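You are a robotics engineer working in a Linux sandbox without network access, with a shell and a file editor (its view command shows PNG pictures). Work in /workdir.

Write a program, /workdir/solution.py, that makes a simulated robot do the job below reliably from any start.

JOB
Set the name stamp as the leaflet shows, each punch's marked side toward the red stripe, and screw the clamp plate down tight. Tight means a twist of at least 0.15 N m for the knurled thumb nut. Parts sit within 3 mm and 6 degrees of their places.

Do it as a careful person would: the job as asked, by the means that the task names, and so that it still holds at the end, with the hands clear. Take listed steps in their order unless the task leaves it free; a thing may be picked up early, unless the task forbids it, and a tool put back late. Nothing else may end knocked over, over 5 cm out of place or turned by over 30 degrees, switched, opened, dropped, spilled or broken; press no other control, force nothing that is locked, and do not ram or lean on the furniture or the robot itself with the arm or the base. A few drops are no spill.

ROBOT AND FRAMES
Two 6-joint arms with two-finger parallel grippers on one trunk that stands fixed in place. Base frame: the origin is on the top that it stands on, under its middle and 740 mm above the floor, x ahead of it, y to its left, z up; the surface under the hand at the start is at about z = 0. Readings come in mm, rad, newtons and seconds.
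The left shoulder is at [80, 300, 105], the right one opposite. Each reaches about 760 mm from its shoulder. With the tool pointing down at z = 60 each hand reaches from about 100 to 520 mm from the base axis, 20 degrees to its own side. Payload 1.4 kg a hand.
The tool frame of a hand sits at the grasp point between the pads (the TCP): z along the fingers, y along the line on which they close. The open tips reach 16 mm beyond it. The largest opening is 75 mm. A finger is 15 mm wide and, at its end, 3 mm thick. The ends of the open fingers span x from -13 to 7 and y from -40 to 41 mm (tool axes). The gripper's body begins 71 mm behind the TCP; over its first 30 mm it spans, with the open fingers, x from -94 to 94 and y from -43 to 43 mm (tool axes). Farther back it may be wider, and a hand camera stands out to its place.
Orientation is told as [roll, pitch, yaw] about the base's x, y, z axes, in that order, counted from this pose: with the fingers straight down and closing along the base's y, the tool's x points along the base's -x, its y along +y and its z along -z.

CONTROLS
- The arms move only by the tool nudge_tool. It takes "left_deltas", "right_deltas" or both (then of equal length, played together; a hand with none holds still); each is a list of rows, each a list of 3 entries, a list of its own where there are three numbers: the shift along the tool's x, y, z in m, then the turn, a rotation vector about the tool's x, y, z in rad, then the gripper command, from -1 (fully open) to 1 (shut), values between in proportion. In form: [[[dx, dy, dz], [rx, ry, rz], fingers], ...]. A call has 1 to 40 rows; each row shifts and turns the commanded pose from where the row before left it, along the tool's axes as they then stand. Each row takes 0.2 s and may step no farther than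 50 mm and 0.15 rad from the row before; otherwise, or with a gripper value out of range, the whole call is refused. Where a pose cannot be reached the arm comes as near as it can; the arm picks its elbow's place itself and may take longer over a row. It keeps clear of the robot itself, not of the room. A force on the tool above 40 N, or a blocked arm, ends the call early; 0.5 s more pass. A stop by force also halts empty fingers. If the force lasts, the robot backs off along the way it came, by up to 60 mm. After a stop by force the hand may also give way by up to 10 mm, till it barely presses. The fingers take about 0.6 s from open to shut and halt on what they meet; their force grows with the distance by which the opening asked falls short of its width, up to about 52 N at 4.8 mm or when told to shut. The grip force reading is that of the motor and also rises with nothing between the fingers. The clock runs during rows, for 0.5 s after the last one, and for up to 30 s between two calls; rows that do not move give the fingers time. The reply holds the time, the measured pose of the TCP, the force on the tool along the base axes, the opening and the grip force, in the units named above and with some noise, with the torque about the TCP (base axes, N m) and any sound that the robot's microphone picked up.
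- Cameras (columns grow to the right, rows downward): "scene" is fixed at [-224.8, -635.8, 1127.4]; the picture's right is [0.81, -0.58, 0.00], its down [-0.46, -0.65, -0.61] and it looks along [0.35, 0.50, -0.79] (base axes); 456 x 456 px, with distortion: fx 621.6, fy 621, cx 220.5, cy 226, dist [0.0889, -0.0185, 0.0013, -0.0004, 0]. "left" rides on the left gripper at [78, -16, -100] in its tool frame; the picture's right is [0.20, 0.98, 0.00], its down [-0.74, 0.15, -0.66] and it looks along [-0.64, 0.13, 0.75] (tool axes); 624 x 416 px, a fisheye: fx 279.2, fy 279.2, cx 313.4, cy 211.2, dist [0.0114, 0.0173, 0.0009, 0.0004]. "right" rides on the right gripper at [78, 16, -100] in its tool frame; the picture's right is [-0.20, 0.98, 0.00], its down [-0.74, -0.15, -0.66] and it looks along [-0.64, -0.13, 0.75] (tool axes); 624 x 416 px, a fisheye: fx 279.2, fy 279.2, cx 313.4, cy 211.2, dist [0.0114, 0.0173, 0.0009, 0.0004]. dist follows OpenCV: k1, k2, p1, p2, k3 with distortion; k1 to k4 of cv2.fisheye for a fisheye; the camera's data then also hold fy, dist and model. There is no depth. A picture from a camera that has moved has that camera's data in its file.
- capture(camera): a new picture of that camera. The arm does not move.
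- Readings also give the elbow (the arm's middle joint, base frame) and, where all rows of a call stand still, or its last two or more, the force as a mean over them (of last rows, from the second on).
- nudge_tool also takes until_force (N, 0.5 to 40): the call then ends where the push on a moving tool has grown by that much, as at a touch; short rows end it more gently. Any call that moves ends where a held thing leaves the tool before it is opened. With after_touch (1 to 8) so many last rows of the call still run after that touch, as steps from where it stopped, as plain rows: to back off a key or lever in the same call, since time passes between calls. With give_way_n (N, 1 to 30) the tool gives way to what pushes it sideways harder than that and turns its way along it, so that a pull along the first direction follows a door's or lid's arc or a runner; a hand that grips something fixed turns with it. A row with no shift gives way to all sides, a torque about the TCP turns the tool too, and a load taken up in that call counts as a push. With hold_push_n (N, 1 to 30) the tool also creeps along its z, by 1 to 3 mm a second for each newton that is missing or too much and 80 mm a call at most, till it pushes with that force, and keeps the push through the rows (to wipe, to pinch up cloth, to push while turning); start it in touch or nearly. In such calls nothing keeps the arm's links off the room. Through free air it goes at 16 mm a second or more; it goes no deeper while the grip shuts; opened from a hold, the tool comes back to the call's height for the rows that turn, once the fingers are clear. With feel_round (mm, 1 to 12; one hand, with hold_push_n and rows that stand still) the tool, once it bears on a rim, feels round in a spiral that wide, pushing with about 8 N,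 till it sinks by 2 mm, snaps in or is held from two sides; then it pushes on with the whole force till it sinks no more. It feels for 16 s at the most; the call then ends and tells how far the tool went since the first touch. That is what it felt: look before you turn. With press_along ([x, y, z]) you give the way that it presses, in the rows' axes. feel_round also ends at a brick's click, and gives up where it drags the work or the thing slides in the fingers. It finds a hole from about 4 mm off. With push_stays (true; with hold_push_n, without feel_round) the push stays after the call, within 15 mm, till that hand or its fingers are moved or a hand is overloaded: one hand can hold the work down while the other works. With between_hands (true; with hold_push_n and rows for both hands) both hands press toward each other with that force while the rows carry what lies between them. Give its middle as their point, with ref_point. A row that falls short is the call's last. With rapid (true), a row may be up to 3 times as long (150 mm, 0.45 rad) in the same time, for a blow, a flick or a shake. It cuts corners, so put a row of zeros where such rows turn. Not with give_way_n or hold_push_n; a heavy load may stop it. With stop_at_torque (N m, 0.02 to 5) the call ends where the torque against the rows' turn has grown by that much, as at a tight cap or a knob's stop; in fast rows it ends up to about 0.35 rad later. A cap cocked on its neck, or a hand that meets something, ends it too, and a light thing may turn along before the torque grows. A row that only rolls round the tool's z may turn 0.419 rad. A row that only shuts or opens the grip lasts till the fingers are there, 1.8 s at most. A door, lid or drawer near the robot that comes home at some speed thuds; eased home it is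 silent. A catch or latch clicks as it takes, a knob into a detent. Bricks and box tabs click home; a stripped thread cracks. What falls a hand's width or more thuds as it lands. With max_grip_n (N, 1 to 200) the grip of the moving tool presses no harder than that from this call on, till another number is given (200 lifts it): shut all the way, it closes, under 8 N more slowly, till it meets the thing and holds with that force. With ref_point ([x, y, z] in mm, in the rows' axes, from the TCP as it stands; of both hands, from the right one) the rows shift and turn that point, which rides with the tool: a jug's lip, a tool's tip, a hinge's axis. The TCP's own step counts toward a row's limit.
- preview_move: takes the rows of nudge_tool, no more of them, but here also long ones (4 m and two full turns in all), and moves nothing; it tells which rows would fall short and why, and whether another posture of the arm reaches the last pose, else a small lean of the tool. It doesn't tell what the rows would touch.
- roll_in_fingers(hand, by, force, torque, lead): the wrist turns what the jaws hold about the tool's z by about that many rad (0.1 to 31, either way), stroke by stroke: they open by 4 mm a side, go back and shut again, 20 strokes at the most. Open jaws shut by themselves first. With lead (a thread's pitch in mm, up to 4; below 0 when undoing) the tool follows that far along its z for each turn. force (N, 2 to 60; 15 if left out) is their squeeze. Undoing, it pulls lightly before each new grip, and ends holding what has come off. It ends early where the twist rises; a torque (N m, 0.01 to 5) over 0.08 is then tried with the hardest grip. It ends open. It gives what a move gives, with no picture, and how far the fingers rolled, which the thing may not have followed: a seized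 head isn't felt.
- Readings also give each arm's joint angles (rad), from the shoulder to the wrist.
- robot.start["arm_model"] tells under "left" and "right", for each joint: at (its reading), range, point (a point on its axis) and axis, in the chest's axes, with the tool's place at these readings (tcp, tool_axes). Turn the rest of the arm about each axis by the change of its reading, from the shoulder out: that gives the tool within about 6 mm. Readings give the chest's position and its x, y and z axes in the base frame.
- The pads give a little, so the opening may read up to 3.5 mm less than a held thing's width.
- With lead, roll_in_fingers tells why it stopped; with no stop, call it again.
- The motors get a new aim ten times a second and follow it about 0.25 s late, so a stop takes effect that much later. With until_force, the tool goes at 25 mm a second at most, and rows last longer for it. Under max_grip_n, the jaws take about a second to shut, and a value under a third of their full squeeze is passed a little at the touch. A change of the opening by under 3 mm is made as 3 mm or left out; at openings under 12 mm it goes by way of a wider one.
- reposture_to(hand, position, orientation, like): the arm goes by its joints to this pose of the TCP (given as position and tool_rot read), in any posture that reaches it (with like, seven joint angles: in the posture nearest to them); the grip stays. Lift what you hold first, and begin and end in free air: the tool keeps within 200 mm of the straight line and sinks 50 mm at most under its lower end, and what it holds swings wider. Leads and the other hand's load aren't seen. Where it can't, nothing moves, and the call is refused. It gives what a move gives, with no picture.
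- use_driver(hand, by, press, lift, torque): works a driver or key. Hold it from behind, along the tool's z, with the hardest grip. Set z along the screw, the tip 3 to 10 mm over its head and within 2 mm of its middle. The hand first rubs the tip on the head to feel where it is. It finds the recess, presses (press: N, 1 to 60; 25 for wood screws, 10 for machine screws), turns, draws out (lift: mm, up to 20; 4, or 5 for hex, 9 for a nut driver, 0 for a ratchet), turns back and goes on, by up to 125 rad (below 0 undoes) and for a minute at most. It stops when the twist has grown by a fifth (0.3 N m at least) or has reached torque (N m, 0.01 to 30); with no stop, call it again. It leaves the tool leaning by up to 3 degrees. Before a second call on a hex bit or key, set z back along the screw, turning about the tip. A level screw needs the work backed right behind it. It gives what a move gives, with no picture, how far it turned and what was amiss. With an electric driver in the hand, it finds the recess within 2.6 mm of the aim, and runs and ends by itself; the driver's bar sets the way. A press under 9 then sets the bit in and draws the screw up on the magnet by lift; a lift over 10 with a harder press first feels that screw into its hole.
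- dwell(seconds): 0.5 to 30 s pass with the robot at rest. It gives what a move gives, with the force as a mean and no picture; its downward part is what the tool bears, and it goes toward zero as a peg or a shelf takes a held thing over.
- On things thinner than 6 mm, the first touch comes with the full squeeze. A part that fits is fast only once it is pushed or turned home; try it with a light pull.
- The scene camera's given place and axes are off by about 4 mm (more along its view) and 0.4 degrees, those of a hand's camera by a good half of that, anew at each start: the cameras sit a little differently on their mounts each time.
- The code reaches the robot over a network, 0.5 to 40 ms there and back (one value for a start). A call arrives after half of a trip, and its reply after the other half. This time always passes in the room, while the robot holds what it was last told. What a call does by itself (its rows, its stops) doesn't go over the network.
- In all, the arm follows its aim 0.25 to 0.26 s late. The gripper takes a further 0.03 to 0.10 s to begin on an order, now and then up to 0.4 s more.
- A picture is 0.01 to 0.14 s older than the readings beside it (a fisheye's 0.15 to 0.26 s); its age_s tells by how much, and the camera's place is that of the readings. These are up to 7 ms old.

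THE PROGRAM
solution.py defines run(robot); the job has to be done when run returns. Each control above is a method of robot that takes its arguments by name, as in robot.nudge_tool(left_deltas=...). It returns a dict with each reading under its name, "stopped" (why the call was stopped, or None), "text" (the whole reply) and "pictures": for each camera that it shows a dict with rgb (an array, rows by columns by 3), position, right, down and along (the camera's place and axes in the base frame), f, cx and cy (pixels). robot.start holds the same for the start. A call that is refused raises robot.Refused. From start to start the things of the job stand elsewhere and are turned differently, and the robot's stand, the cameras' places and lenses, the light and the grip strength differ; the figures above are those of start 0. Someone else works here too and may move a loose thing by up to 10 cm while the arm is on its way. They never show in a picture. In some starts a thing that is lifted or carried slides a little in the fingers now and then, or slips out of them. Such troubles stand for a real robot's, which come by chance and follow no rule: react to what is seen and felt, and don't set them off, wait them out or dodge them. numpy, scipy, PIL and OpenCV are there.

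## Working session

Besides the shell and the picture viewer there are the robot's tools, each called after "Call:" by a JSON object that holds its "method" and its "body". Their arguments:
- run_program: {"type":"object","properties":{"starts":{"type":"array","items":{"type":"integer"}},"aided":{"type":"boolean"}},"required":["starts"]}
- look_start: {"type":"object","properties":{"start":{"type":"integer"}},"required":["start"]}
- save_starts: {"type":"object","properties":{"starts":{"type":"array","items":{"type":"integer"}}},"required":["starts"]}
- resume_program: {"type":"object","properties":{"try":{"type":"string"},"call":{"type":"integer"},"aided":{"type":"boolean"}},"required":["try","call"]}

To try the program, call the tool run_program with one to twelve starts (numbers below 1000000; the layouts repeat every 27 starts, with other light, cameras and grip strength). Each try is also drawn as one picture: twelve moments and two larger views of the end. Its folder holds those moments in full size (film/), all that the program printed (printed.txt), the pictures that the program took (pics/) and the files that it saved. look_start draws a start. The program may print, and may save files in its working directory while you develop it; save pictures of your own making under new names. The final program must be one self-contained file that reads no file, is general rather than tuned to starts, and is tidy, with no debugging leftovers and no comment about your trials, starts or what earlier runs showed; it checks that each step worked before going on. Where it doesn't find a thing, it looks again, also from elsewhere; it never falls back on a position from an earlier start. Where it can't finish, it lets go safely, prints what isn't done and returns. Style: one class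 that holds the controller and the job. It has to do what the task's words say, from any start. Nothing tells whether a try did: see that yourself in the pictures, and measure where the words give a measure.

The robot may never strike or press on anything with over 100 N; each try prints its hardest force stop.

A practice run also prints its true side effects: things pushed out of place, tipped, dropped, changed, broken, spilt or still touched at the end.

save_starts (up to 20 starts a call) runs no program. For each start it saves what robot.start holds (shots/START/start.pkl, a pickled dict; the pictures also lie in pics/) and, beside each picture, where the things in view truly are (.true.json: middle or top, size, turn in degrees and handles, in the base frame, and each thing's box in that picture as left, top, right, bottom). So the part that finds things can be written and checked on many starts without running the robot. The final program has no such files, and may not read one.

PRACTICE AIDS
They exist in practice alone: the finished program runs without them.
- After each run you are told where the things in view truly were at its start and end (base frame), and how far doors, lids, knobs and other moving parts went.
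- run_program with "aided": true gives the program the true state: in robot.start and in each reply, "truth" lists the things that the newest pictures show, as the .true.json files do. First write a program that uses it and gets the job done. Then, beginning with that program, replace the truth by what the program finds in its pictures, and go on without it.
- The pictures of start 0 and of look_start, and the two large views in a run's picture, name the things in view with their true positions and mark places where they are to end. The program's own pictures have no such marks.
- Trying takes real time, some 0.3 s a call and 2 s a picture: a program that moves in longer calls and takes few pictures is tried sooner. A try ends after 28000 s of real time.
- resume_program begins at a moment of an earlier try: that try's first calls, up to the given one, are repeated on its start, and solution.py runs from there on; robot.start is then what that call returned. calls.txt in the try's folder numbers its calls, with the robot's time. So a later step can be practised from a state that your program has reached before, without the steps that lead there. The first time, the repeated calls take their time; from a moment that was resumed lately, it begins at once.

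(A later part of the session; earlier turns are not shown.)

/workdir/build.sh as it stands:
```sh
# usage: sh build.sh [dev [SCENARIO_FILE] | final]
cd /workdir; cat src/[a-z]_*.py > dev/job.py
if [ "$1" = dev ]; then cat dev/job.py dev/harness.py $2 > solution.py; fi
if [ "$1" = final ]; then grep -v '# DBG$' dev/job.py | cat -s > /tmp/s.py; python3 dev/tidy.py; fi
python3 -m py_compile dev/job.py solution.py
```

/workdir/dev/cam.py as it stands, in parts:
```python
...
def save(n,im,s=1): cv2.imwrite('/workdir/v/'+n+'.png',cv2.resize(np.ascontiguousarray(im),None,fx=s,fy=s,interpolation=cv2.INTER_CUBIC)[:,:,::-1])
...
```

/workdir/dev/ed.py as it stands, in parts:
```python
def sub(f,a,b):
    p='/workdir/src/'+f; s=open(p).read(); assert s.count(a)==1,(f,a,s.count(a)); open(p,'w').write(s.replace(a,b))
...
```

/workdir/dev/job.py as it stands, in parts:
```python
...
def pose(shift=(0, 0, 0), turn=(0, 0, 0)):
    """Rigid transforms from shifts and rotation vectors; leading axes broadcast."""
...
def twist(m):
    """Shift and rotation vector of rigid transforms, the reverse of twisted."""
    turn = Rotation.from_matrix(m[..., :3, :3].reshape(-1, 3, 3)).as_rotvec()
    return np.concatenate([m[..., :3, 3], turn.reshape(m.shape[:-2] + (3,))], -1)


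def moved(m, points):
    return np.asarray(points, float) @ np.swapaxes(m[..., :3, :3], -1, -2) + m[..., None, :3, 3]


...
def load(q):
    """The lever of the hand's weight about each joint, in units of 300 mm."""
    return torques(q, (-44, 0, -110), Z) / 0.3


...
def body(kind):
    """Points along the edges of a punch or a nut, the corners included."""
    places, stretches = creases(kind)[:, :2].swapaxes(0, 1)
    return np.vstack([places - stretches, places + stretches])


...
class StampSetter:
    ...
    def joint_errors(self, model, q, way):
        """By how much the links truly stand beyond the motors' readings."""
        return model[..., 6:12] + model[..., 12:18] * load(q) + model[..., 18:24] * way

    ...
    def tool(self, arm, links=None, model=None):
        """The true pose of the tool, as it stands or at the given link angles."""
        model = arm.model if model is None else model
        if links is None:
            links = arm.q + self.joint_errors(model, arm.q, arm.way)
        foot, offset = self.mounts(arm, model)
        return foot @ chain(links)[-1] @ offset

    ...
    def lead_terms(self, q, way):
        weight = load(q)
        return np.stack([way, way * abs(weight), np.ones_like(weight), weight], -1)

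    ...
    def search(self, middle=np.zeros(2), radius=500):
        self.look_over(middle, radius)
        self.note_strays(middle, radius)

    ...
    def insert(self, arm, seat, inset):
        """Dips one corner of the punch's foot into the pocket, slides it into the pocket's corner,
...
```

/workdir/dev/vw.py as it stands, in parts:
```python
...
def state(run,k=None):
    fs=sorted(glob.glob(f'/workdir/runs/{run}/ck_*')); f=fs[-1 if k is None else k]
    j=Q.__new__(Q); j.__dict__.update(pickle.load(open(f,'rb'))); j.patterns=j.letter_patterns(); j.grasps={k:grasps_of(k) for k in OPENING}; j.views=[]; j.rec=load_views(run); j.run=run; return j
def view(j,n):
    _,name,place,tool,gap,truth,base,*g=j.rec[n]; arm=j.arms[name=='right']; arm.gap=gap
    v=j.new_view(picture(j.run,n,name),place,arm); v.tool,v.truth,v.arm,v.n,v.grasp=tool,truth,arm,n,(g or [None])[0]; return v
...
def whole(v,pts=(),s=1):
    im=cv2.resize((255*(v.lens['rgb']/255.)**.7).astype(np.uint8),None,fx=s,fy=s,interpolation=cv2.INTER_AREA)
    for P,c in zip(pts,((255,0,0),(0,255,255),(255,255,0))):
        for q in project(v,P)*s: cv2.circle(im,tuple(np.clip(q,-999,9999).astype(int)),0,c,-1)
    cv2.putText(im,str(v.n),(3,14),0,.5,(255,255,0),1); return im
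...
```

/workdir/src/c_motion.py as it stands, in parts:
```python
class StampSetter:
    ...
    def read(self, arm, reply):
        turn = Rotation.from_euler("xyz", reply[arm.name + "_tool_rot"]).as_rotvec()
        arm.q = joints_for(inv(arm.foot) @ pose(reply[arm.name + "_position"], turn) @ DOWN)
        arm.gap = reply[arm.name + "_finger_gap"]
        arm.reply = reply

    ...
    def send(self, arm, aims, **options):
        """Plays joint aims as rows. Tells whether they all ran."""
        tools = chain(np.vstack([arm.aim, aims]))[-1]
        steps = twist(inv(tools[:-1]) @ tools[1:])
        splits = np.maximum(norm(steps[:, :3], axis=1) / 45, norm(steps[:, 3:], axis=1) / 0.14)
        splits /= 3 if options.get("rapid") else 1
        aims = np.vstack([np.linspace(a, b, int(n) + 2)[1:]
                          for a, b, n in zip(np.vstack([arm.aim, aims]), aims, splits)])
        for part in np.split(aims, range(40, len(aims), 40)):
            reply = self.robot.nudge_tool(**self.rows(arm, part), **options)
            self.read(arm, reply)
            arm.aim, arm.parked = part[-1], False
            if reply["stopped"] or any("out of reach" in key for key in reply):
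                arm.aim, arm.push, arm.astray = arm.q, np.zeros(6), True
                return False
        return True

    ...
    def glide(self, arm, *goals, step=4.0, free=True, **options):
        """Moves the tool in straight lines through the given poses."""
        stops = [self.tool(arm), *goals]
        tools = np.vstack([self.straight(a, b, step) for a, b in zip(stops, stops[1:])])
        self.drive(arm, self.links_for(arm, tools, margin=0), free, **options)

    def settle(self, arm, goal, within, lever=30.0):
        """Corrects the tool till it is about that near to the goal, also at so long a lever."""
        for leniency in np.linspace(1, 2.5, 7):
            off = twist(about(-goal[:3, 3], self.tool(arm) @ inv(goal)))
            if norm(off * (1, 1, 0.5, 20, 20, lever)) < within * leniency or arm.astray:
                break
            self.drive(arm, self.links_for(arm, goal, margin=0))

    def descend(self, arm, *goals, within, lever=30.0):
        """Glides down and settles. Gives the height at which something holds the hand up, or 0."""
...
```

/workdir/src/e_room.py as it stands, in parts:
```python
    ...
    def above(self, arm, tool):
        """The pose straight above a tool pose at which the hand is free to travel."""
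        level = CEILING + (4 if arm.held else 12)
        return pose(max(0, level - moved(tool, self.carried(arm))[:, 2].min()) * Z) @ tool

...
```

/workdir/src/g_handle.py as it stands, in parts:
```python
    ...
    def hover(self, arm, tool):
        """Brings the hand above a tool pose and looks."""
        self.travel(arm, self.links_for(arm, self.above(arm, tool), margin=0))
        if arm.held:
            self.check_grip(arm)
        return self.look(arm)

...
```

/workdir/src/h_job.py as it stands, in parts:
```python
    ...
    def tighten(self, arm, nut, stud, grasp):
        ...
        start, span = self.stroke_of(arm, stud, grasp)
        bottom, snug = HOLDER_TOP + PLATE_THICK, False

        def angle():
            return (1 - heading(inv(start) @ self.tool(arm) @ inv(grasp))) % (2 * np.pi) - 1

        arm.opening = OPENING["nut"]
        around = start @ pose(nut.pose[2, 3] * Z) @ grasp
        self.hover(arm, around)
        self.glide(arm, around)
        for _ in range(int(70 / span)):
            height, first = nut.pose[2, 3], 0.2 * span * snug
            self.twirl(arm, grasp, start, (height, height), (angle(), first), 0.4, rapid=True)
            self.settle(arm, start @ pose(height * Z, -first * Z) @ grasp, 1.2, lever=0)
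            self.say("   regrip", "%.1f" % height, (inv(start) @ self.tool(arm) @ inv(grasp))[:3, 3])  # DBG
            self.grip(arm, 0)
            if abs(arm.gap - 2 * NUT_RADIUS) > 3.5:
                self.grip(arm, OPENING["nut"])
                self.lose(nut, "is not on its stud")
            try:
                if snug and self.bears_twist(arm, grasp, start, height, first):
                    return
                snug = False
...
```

Call:
{"method": "resume_program", "body": {"try": "027_start92", "call": 52, "aided": true}}

```text
start 92: the program ran to its end; ended at 332 s after 118 calls; force stops 0; side effects: mark die2 is still touched; picture: runs/028_start92/film.png
truly, at the start (base frame, mm): letter punch middle [145.0, -215.0, 8.0], turned -103.0 degrees; letter punch middle [336.0, 217.0, 25.0], turned 15.0 degrees; letter punch middle [206.0, 91.0, 25.0], turned 153.0 degrees; letter punch middle [341.0, 252.0, 25.0], turned 168.0 degrees; letter punch middle [188.0, -145.0, 25.0], turned 146.0 degrees; letter punch middle [437.0, -1.0, 25.0], turned -106.0 degrees; letter punch middle [431.0, -269.0, 25.0], turned -179.0 degrees; letter punch middle [348.0, 407.0, 25.0], turned -115.0 degrees; letter punch middle [453.0, -83.0, 25.0], turned 175.0 degrees; letter punch middle [262.0, 384.0, 25.0], turned -19.0 degrees; letter punch middle [452.0, 67.0, 25.0], turned 74.0 degrees; letter punch middle [232.0, -286.0, 25.0], turned -135.0 degrees; letter punch middle [498.0, 110.0, 25.0], turned 9.0 degrees; clamp plate middle [260.0, 50.0, 22.0], turned -90.0 degrees; knurled thumb nut middle [501.0, 51.0, 14.0], turned 52.0 degrees; knurled thumb nut middle [486.0, -19.0, 14.0], turned 7.0 degrees
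truly, at the end (base frame, mm): letter punch middle [390.0, -16.0, 31.0], turned -90.0 degrees; letter punch middle [390.0, 3.0, 31.0], turned -90.0 degrees; letter punch middle [391.0, 22.0, 42.0], turned -91.0 degrees; letter punch middle [341.0, 252.0, 25.0], turned 168.0 degrees; letter punch middle [188.0, -145.0, 25.0], turned 146.0 degrees; letter punch middle [437.0, -1.0, 25.0], turned -106.0 degrees; letter punch middle [431.0, -269.0, 25.0], turned -179.0 degrees; letter punch middle [348.0, 407.0, 25.0], turned -115.0 degrees; letter punch middle [453.0, -83.0, 25.0], turned 175.0 degrees; letter punch middle [262.0, 384.0, 25.0], turned -19.0 degrees; letter punch middle [452.0, 67.0, 25.0], turned 74.0 degrees; letter punch middle [232.0, -286.0, 25.0], turned -135.0 degrees; letter punch middle [498.0, 110.0, 25.0], turned 9.0 degrees; clamp plate middle [260.0, 50.0, 22.0], turned -90.0 degrees; knurled thumb nut middle [501.0, 51.0, 14.0], turned 52.0 degrees; knurled thumb nut middle [486.0, -19.0, 14.0], turned 7.0 degrees
Trouble with punch 3 of line 1: the punch has slid in the fingers.
cut by the harness
```

```bash
cd /workdir && cut -c1-520 runs/028_start92/log.txt | head -70
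```

```text
52 0 == punch 1 of line 1 real 54 cpu 1 MB 103
52 0   plan punch [-185. -268.] 49.7 right -112.5 4.5 -> [ -88. -242.] [-0.63  0.76 -0.16] 2 94
53 0    preview 17 every row is in reach
54 0    preview 17 every row is in reach
55 119   !! right hand out of reach, approached as far as the arm can: row 18 (row 18: the arm would meet the robot's body; short by 4.0 mm and 0.087 rad)
60 127    measure outline punch None [-0.23  0.27  1.71 -0.    1.62 -0.26] 0.58
62 132    at grasp [ 0.34 -0.79 -0.07  0.31 -0.22 -0.01]
63 133    holds 14.3 [ 0.88 -0.61  0.36  0.13  0.07 -0.28]
68 144    put [-0.13 -0.49  0.03]
72 150 strays punch [([-99.0, -231.0], 103)]
74 153   examine punch [ -98.66 -230.66   24.2 ] 2 match 0.50 rival 0.30 free 0.54 [ -88.75 -242.15   19.62] [-0.64  0.75 -0.16] [ -87.98 -241.71   17.99] [-0.66  0.74 -0.1 ]
74 153 strays nut []
74 153 things R(-83,334) A(3,357) I(-9,167) R(-4,202) A(107,17) S(-113,-336) K(-19,-276) A(-157,-195) H(86,-319) B(108,-133) E(-19,-180) L(-19,-228) S(92,-51) V(-139,41) S(153,60) nut(141,-69) nut(156,1) punch~(-89,-242)
74 153   plan punch [ -89. -242.] 29.5 left -45.0 3.0 -> [108.  96.] [0. 0. 1.] 1 12
76 157    preview 17 every row is in reach
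77 157    preview 17 every row is in reach
79 164    measure outline punch None [ 0.22 -0.14 -0.86  0.    1.32 -0.21] 0.57
81 169    at grasp [-0.19 -0.32  0.52 -0.11  0.    0.17]
82 170    holds 13.9 [-0.5  -0.32  0.65  0.05 -0.05  0.21]
87 185    put [ 0.11  0.54 -0.03]
91 191 strays punch []
91 191 strays nut []
91 191 things R(-83,334) A(3,357) I(-9,167) R(-4,202) A(107,17) S(-113,-336) K(-19,-276) A(-157,-195) H(86,-319) B(108,-133) E(-19,-180) L(-19,-228) S(92,-51) V(-139,41) S(153,60) nut(141,-69) nut(156,1) D(108,97)
91 191   plan D [108.  97.] 2.6 direct left 15.0 0.0
92 191    preview 17 every row is in reach
94 196    measure letter D [ 0.03  0.14  0.    0.    0.   -0.78] 0.98
96 200    at grasp [ 0.52 -0.61 -0.72  0.35  0.06  0.18]
97 201    holds 10.9 [ 0.57 -0.81 -0.52  0.41  0.05  0.17]
103 212    over [2.72 3.53 2.56] [  9.89 -11.8   -0.03]
104 214    dipped [ 1.7   2.36 -2.44] [  9.81 -11.51   0.04]
105 215    cornered [-0.65  1.01 -4.46] [ 10.05 -11.73   0.23]
106 218    upright [-1.29 -1.2  -7.  ] [-0.47  0.34 -0.03]
107 220    down [ -0.38  -0.08 -11.02] [ 0.05  0.1  -0.07]
109 223 == punch 2 of line 1 real 165 cpu 12 MB 208
109 223   plan I [ -9. 167.] 6.9 direct left 30.0 0.0
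110 223    preview 17 every row is in reach
112 228    measure letter I [-0.17  0.08  0.    0.    0.   -0.23] 0.98
115 233    at grasp [-0.48 -0.33 -0.37  0.18  0.02 -0.18]
116 234    holds 11.1 [-0.51  0.02 -0.03  0.01 -0.08 -0.17]
122 246    over [3.2  3.02 1.62] [  9.85 -11.82   0.04]
123 247    dipped [ 3.46  2.4  -2.31] [ 10.12 -11.96  -0.18]
124 249    cornered [-0.46 -0.07 -3.82] [ 10.1  -11.92  -0.11]
125 252    upright [-0.36 -0.84 -5.4 ] [-0.3  0.1 -0.1]
126 254    down [  0.56  -0.47 -11.58] [-0.19  0.11  0.3 ]
128 258 == punch 3 of line 1 real 196 cpu 13 MB 208
128 258   plan V [-139.   41.] 7.0 direct right 20.0 0.0
130 264    preview 17 every row is in reach
132 269    measure letter V [ 0.2  -0.06  0.    0.    0.   -1.64] 0.97
135 274    at grasp [ 0.37 -0.41  1.16  0.22  0.1   0.15]
136 276    holds 11.1 [-0.4  -0.68  1.08  0.3  -0.08  0.35]
147 292    held up 4.428501835641214
147 292 TROUBLE punch 3 of line 1 the punch has slid in the fingers
147 292 == punch 3 of line 1 real 223 cpu 14 MB 208
151 301    slid [-1.73 -0.72 -6.36] 0.41
153 306    put [-2.03 -1.13  0.58]
157 310 strays punch []
157 310 strays nut []
157 310 things R(-83,334) A(3,357) R(-4,202) A(107,17) S(-113,-336) K(-19,-276) A(-157,-195) H(86,-319) B(108,-133) E(-19,-180) L(-19,-228) S(92,-51) S(153,60) nut(141,-69) nut(156,1) V(36,-178)
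157 310   plan V [  36. -178.] 6.5 direct right 20.0 0.0
158 310    preview 17 every row is in reach
160 313    measure letter V [ 0.21  0.03  0.    0.    0.   -0.02] 0.95
162 316    at grasp [ 0.15 -0.46 -0.56  0.    0.05  0.04]
163 318    holds 11.1 [ 0.53 -1.01  0.42  0.14  0.07 -0.23]
169 330    over [3.41 2.03 2.42] [  9.74 -11.93   0.1 ]
170 332    dipped [ 4.1   2.26 -3.22] [  9.6  -12.13   0.1 ]
```

```bash
cd /workdir && sed -i '/self.say("   preview"/d' src/g_handle.py && cat > dev/sc_r.py <<'EOF'
RESUME, LIMIT = "/workdir/runs/027_start101/ck_15_467.pkl", 1300
EOF
sh build.sh dev dev/sc_r.py
```

```text
(no output)
```

Call:
{"method": "resume_program", "body": {"try": "027_start101", "call": 467, "aided": true}}

```text
start 101: the program ran to its end; ended at 1301 s after 196 calls; force stops 0; side effects: none; picture: runs/029_start101/film.png
truly, at the start (base frame, mm): letter punch middle [232.0, -313.0, 25.0], turned -91.0 degrees; letter punch middle [498.0, 151.0, 25.0], turned 175.0 degrees; letter punch middle [165.0, 268.0, 16.0], turned 28.0 degrees; letter punch middle [342.0, 257.0, 25.0], turned 91.0 degrees; letter punch middle [155.0, 74.0, 8.0], turned 4.0 degrees; letter punch middle [312.0, 192.0, 25.0], turned 110.0 degrees; letter punch middle [494.0, -253.0, 25.0], turned -168.0 degrees; letter punch middle [438.0, 288.0, 25.0], turned 12.0 degrees; letter punch middle [485.0, -177.0, 25.0], turned -137.0 degrees; letter punch middle [161.0, 140.0, 16.0], turned 93.0 degrees; letter punch middle [436.0, 146.0, 25.0], turned 84.0 degrees; letter punch middle [144.0, -205.0, 8.0], turned -80.0 degrees; letter punch middle [441.0, -62.0, 25.0], turned -117.0 degrees; clamp plate middle [260.0, 50.0, 22.0], turned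 -90.0 degrees; knurled thumb nut middle [498.0, 215.0, 14.0], turned -138.0 degrees; knurled thumb nut middle [450.0, 79.0, 14.0], turned 10.0 degrees
truly, at the end (base frame, mm): letter punch middle [390.0, -16.0, 31.0], turned -92.0 degrees; letter punch middle [390.0, 3.0, 31.0], turned -91.0 degrees; letter punch middle [390.0, 22.0, 31.0], turned -90.0 degrees; letter punch middle [390.0, 41.0, 31.0], turned -90.0 degrees; letter punch middle [361.0, 51.0, 31.0], turned -90.0 degrees; letter punch middle [361.0, 69.0, 31.0], turned -90.0 degrees; letter punch middle [391.0, 98.0, 31.0], turned -89.0 degrees; letter punch middle [390.0, 60.0, 31.0], turned -90.0 degrees; letter punch middle [360.0, 13.0, 31.0], turned -90.0 degrees; letter punch middle [360.0, 32.0, 31.0], turned -91.0 degrees; letter punch middle [391.0, 117.0, 31.0], turned -90.0 degrees; letter punch middle [361.0, 88.0, 31.0], turned -90.0 degrees; letter punch middle [391.0, 79.0, 31.0], turned -90.0 degrees; clamp plate middle [375.0, 51.0, 30.0], turned -90.0 degrees; knurled thumb nut middle [376.0, 163.0, 38.0], turned -153.0 degrees; knurled thumb nut middle [375.0, -61.0, 45.0], turned -83.0 degrees
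Trouble with the right nut: the nut is not on its stud.
cut by the harness
```

```bash
cd /workdir && cut -c1-220 runs/029_start101/log.txt | grep -v "measure letter\|regrip\|stroke" | head -60
```

```text
467 0 == the clamp plate real 564 cpu 1 MB 101
490 984   find plate 3 [-41.    -1.    19.4    0.     0.     1.99] [-41.43  -3.42  17.71   0.12  14.82   1.31] [0.98 0.99 0.99 0.83 0.83 0.83 0.97 0.99 0.99 0.83 0.83 0.83 0.88 0.99 0.99 0.83 0.83 0.68 0.48 0.98 0.99 0.8
492 989   plan plate [-41.  -3.] inf direct left -30.0 0.0
492 989   rescue plate [-40.66  -3.42  20.61] 3.7 left 271.3868099377064 10.0 0.0 14.892604297593856
496 1004    measure plate [-0.03  0.01 -0.   -0.    0.   -0.04] 0.95
498 1008    at grasp [ 0.87  0.04 -0.47 -0.27  0.06  0.09]
499 1009    holds 16.0 [ 0.82  0.44 -0.07 -0.45  0.05  0.03]
503 1015    plate in hand [ 0.34 -0.44 -0.16 -0.17  0.02 -0.32] 0.89 at [-118.74    2.96   27.86    0.54    1.57   -0.38]
507 1021    put [-1.33  1.48  0.14]
530 1056   find plate 3 [-86.   -1.   19.4   0.    0.    0. ] [-84.71   0.92  19.49  -0.08  -0.13  -0.04] [0.74 0.99 0.34 0.35 0.85 0.62 0.99 0.99 0.99 0.85 0.85 0.85 0.99 0.99 0.99 0.85 0.85 0.85 0.99 0.99 0.99 0.85 0.8
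530 1056   plan plate [-85.   1.] 1.5 direct left 25.0 0.0
533 1063    measure plate [-0.09 -0.43  0.    0.    0.   -0.07] 0.96
536 1068    at grasp [ 0.06  0.3   0.01 -0.19 -0.15 -0.12]
537 1070    holds 55.3 [-0.12  0.39  0.1  -0.18 -0.26 -0.13]
539 1072    plate in hand [ 0.35  0.35 -0.71 -0.04 -0.08 -0.17] 0.86 at [-116.15    3.16   24.      0.74    0.44   -0.56]
541 1074    plate in hand [-0.06  0.12  0.09  0.01 -0.02 -0.02] 0.91 at [-2.62  2.97 22.65  0.77  0.88  0.3 ]
550 1088    plate in hand [-0.23  0.52  0.55  0.2   0.21  0.18] 0.77 at [-0.56  1.55  4.82  0.85  0.66  0.07]
552 1089    plate in hand [-0.06  0.18  0.17  0.09  0.08  0.08] 0.68 at [-0.99  1.96  4.    0.14  0.09  0.1 ]
555 1092    laid [-1.11  0.11  2.87  0.99  0.59  0.25] 0.64
555 1092 == the left nut real 728 cpu 21 MB 305
555 1092   plan nut [105.  29.] 6.1 direct left 0.0 0.0
555 1092   plan nut [153. 165.] 6.0 direct left 0.0 0.0
558 1100    measure outline nut None [ 0.97  0.46  0.    0.    0.   -0.  ] 0.77
562 1107    at grasp [ 0.15  0.67 -0.15 -0.09 -0.01  0.14]
563 1108    holds 24.5 [ 0.11  1.27 -0.02 -0.32  0.03  0.21]
569 1116    over stud [-0.33  0.83 45.05]
570 1118    on stud [ 0.53 -0.39 41.34]
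571 1125    turned [ 0.21  0.55 40.32]
572 1127    pulled [ 0.09 -0.37 40.92] 24.5
618 1224   !! stopped in row 9 (left hand): the torque grew by the amount asked; the commanded pose is now the measured one
618 1224     stopped in row 9 (left hand): the torque grew by the amount asked; the commanded pose is now the measured one
623 1230    twist 0.8 [0.1, -0.01, 0.25]
624 1232    twist 0.9 [0.01, 0.03, 0.55]
625 1233 == the right nut real 877 cpu 23 MB 305
625 1233   plan nut [105.  29.] 18.2 direct left 54
629 1243    measure outline nut None [-0.71 -0.34  0.    0.    0.   -0.  ] 0.81
632 1248    at grasp [ 1.01 -0.63  0.12  0.24  0.03 -0.01]
633 1250    holds 24.5 [ 0.94 -0.37  0.11  0.15 -0.03  0.11]
641 1261    over stud [-0.18 -0.23 46.1 ]
642 1263    on stud [-0.67  0.5  41.42]
643 1267    turned [-0.18  0.29 39.99]
644 1268    pulled [ 0.27  0.34 40.48] 24.5
661 1297 TROUBLE the right nut the nut is not on its stud
661 1297 == the right nut real 936 cpu 29 MB 305
```

```bash
cd /workdir && sed -n '/== the right nut/,$p' runs/029_start101/log.txt | cut -c1-220; python3 dev/vw.py 029_start101 tip 4 636-665; tail -30 runs/029_start101/calls.txt
```

```text
625 1233 == the right nut real 877 cpu 23 MB 305
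625 1233   plan nut [105.  29.] 18.2 direct left 54
629 1243    measure outline nut None [-0.71 -0.34  0.    0.    0.   -0.  ] 0.81
632 1248    at grasp [ 1.01 -0.63  0.12  0.24  0.03 -0.01]
633 1250    holds 24.5 [ 0.94 -0.37  0.11  0.15 -0.03  0.11]
641 1261    over stud [-0.18 -0.23 46.1 ]
642 1263    on stud [-0.67  0.5  41.42]
643 1267    turned [-0.18  0.29 39.99]
644 1268    pulled [ 0.27  0.34 40.48] 24.5
659 1295    regrip 40.3 [-4.65 10.07 48.55]
661 1297 TROUBLE the right nut the nut is not on its stud
661 1297 == the right nut real 936 cpu 29 MB 305
634 1251.8 s nudge_tool
635 1255.5 s nudge_tool
636 1255.5 s capture
637 1257.2 s nudge_tool
638 1258.1 s nudge_tool
639 1259.0 s nudge_tool
640 1260.0 s nudge_tool
641 1260.9 s nudge_tool
642 1262.6 s nudge_tool
643 1267.0 s nudge_tool
644 1268.5 s nudge_tool
645 1269.4 s nudge_tool
646 1270.5 s nudge_tool
647 1272.1 s nudge_tool
648 1278.5 s nudge_tool
649 1285.8 s nudge_tool
650 1285.8 s capture
651 1287.4 s nudge_tool
652 1288.3 s nudge_tool
653 1289.2 s nudge_tool
654 1290.2 s nudge_tool
655 1291.1 s nudge_tool
656 1292.0 s nudge_tool
657 1292.9 s nudge_tool
658 1293.9 s nudge_tool
659 1294.8 s nudge_tool
660 1295.9 s nudge_tool
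661 1297.0 s nudge_tool
662 1298.6 s nudge_tool
663 1300.6 s nudge_tool
```

```bash
cd /workdir && cat > /tmp/a.py <<'EOF'
import sys; sys.path.insert(0,'dev')
from vw import *
j=state('029_start101',-1)
v=view(j,650); print(twist(v.tool)*[1,1,1,57,57,57], v.gap)
f=open('runs/029_start101/leads.pkl','rb')
while True:
    try: r=pickle.load(f)
    except EOFError: break
    if r[0]>=646:
        arm=j.arms[r[1]=='right']; print(r[0],r[1],r[6],'aim-q',(r[2]-r[3])*1e3,r[4],r[5]*1,'q',r[3], j.tool(arm,r[3]+j.joint_errors(arm.model,r[3],r[4]))[:3,3])
print(j.arms[1].lead*1e3)
cam.save('a',whole(v,[moved(pose((30,-112,40.3)),body('nut'))],1.5))
EOF
python3 /tmp/a.py
```

```text
Traceback (most recent call last):
  File "/tmp/a.py", line 4, in <module>
    v=view(j,650); print(twist(v.tool)*[1,1,1,57,57,57], v.gap)
                                                         ^^^^^
AttributeError: 'types.SimpleNamespace' object has no attribute 'gap'
```

View /workdir/v/a.png

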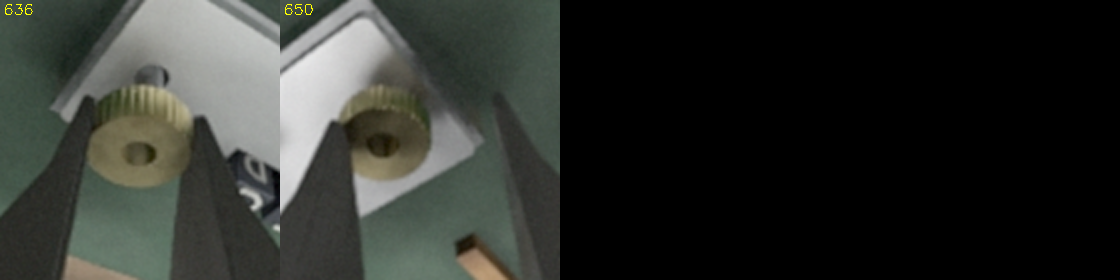

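```bash
cd /workdir && sed -i 's/, v.gap)/)/' /tmp/a.py && python3 /tmp/a.py
```

```text
[  30.64 -123.89   69.63  174.16  -37.43   -0.2 ]
648 left arc aim-q [  2.35 -20.45  18.89 -22.23 -11.54 -19.97] [ 1. -1.  1. -1. -1. -1.] [1 1 1 1 1 1] q [ 0.37 -0.02  1.55  1.35  0.05  0.06] [-25.8  343.72 195.66]
649 right arc aim-q [ 29.08  27.38 -29.18   7.63 -26.48   3.37] [ 1.  1.  1. -1. -1. -1.] [1 1 1 1 1 1] q [ 0.74  0.35  1.63  1.12 -0.04 -1.93] [  30.64 -123.89   69.63]
651 right glide aim-q [ 23.55  47.13   3.71 -32.1  -42.1   15.79] [ 1.  1.  1. -1. -1.  1.] [1 1 1 1 1 1] q [ 0.75  0.34  1.64  1.09 -0.02 -1.91] [  30.16 -122.14   68.12]
653 right settle aim-q [ 25.61  51.1  -27.37 -35.46 -48.57  -7.1 ] [ 1.  1. -1. -1. -1. -1.] [1 1 1 1 1 1] q [ 0.75  0.34  1.65  1.09 -0.02 -1.92] [  30.04 -123.31   67.66]
654 right settle aim-q [ 26.89  53.94 -29.09 -38.46 -51.71  -7.6 ] [ 1.  1. -1. -1. -1. -1.] [1 1 1 1 1 1] q [ 0.75  0.34  1.65  1.09 -0.02 -1.92] [  30.04 -123.21   67.56]
655 right settle aim-q [ 28.04  56.67 -30.68 -41.33 -54.62  -6.18] [ 1.  1. -1. -1. -1. -1.] [1 1 1 1 1 1] q [ 0.75  0.34  1.65  1.09 -0.02 -1.92] [  30.04 -123.01   67.45]
656 right settle aim-q [ 29.2   59.3  -32.15 -44.06 -57.57  -6.38] [ 1.  1. -1. -1. -1. -1.] [1 1 1 1 1 0] q [ 0.75  0.34  1.65  1.09 -0.02 -1.92] [  30.05 -122.92   67.35]
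657 right settle aim-q [ 30.65  62.49 -34.06 -45.89 -60.09  -6.26] [ 1.  1. -1. -1. -1. -1.] [1 1 1 1 1 0] q [ 0.75  0.34  1.65  1.09 -0.02 -1.92] [  30.14 -122.82   67.33]
658 right settle aim-q [ 31.22  64.93 -34.09 -50.7  -63.32  -6.98] [ 1.  1. -1. -1. -1. -1.] [1 1 1 1 1 0] q [ 0.75  0.34  1.64  1.09 -0.02 -1.92] [  29.95 -122.72   67.55]
659 right settle aim-q [ 31.79  67.76 -35.53 -52.98 -67.09  -7.58] [ 1.  1. -1. -1. -1. -1.] [1 1 1 1 1 1] q [ 0.75  0.34  1.64  1.09 -0.02 -1.92] [  29.96 -122.62   67.55]
663 right arc aim-q [ 17.84 -14.09 -39.87  23.88  29.52  36.39] [ 1. -1.  1. -1.  1.  1.] [1 1 1 1 1 1] q [ 1.04  0.19  1.79  1.06  0.39 -1.55] [ -15.38 -117.77  109.86]
[[ 12.64   0.    12.24   0.  ]
 [  9.51  20.81  19.61   8.15]
 [  5.77  13.14 -11.7   -0.55]
 [ 21.    -1.09 -10.82  19.57]
 [ 25.32  19.62 -14.73  35.83]
 [ 11.23  -0.     4.99   0.  ]]
```

```bash
cd /workdir && cat > /tmp/a.py <<'EOF'
import sys,re; sys.path.insert(0,'dev')
from vw import *
for run in ['027_start%d'%s for s in (89,90,91,94,103,106)]:
    j=state(run,-3)
    stops=[(int(l.split()[0]),re.search(r'\((\w+) hand',l)[1]) for l in open(f'runs/{run}/log.txt') if '!! stopped' in l]
    R=[];f=open(f'runs/{run}/leads.pkl','rb')
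    while True:
        try: R.append(pickle.load(f))
        except EOFError: break
    res=lambda r:((r[2]-r[3])-(j.lead_terms(r[3],r[4])*j.arms[r[1]=='right'].lead).sum(-1))*1e3
    print(run,'typical',np.std([res(r) for r in R if r[6]=='arc'],axis=0))
    for n,name in stops:
        nx=[r for r in R if r[0]>n and r[1]!=name and r[6]=='arc'][:2]
        for r in nx: print('   stop',n,name,'->',r[0],r[1],res(r))
EOF
python3 /tmp/a.py
```

```text
027_start89 typical [4.18 6.33 7.09 6.72 6.3  4.6 ]
   stop 88 left -> 120 right [ 0.38  4.88  3.83  5.46 -3.81 -7.09]
   stop 88 left -> 133 right [  3.55 -12.46 -18.14  14.09   5.54  18.95]
   stop 505 left -> 517 right [ 1.77 -4.45 13.39 -8.44 -2.68  3.09]
   stop 505 left -> 525 right [  8.18 -16.45  -3.7    3.08   4.11   6.64]
   stop 604 left -> 614 right [-2.63  9.88 14.87  2.14  3.73 -2.5 ]
027_start90 typical [6.36 7.39 9.52 6.   4.18 6.64]
   stop 527 left -> 538 right [  3.6  -11.06  -3.04   6.81 -10.57  11.81]
   stop 527 left -> 546 right [  5.08  -4.94 -13.3    6.99  -1.05  17.08]
   stop 607 right -> 624 left [ -3.09 -12.13   7.18  -1.5   -4.46  -3.96]
027_start91 typical [3.88 5.19 5.7  4.18 3.7  4.59]
   stop 541 left -> 649 right [ 10.    -3.33 -13.89  -5.97  -6.44  -7.15]
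   stop 627 left -> 649 right [ 10.    -3.33 -13.89  -5.97  -6.44  -7.15]
   stop 638 left -> 649 right [ 10.    -3.33 -13.89  -5.97  -6.44  -7.15]
027_start94 typical [ 3.54  5.72 10.88  8.05  5.53  4.6 ]
   stop 559 left -> 569 right [  0.54   5.63 -24.77  13.35   8.36   5.6 ]
   stop 559 left -> 580 right [ -4.2    3.62 -28.64   9.65   1.97   2.33]
   stop 632 right -> 644 left [3.31 9.25 1.94 3.92 6.42 5.33]
027_start103 typical [ 4.53  4.67  9.82 10.17  4.49  6.07]
   stop 512 left -> 523 right [ -4.62  -9.57  36.28 -16.27   0.28  -9.61]
   stop 512 left -> 531 right [ -0.62 -12.15  27.71 -13.37   2.54  -0.94]
   stop 597 left -> 608 right [ 5.62 -1.15 -9.88 -0.42  3.25  1.9 ]
027_start106 typical [3.62 7.63 9.38 6.03 4.51 4.64]
   stop 591 left -> 606 right [  1.48   6.72 -27.79  17.84  -9.99   5.79]
   stop 591 left -> 615 right [ 0.1  -0.16  3.84  1.44 -7.69  4.23]
   stop 611 right -> 717 left [ 8.74 -9.05 -7.7   5.02 -6.   -5.47]
   stop 705 right -> 717 left [ 8.74 -9.05 -7.7   5.02 -6.   -5.47]
```

```bash
cd /workdir && cat > /tmp/t5.py <<'EOF'
import sys; sys.path.insert(0,'dev')
from ed import *
A,B,C,D,E,F,G,H='a_head.py','b_geometry.py','c_motion.py','d_vision.py','e_room.py','f_search.py','g_handle.py','h_job.py'
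sub(C,'''                arm.aim, arm.push, arm.astray = arm.q, np.zeros(6), True
                return False
''','''                # The robot now holds both arms where they are, not where they were aimed.
                for each in self.arms:
                    self.read(each, reply)
                    each.aim, each.push, each.astray = each.q, np.zeros(6), True
                return False
''')
sub(H,'''        self.hover(arm, around)
        self.glide(arm, around)
''','''        self.hover(arm, around)
        self.descend(arm, self.above(arm, around), within=2.0)
        if self.descend(arm, around, within=1.5):
            raise RuntimeError("the fingers do not get down around the nut")
''')
sub(H,'''            self.settle(arm, start @ pose(height * Z, -first * Z) @ grasp, 1.2, lever=0)
''','''            around = start @ pose(height * Z, -first * Z) @ grasp
            self.settle(arm, around, 1.2, lever=0)
            if norm((self.tool(arm) - around)[:3, 3]) > 5:
                raise RuntimeError("the fingers do not stay around the nut")
''')
EOF
python3 /tmp/t5.py && sh build.sh final && sh build.sh dev; grep -h "regrip" runs/027_*/log.txt | python3 -c "
import sys,re,numpy as np
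r=np.array([[float(x) for x in re.findall(r'-?\d+\.?\d*',l)[2:]] for l in sys.stdin]); r[:,3]-=r[:,0]; print(len(r),np.percentile(np.linalg.norm(r[:,1:],axis=1),[50,90,99,100]))"
```

```text
1931 lines
123 [1.11229492 1.78094275 2.43347499 2.63281218]
```

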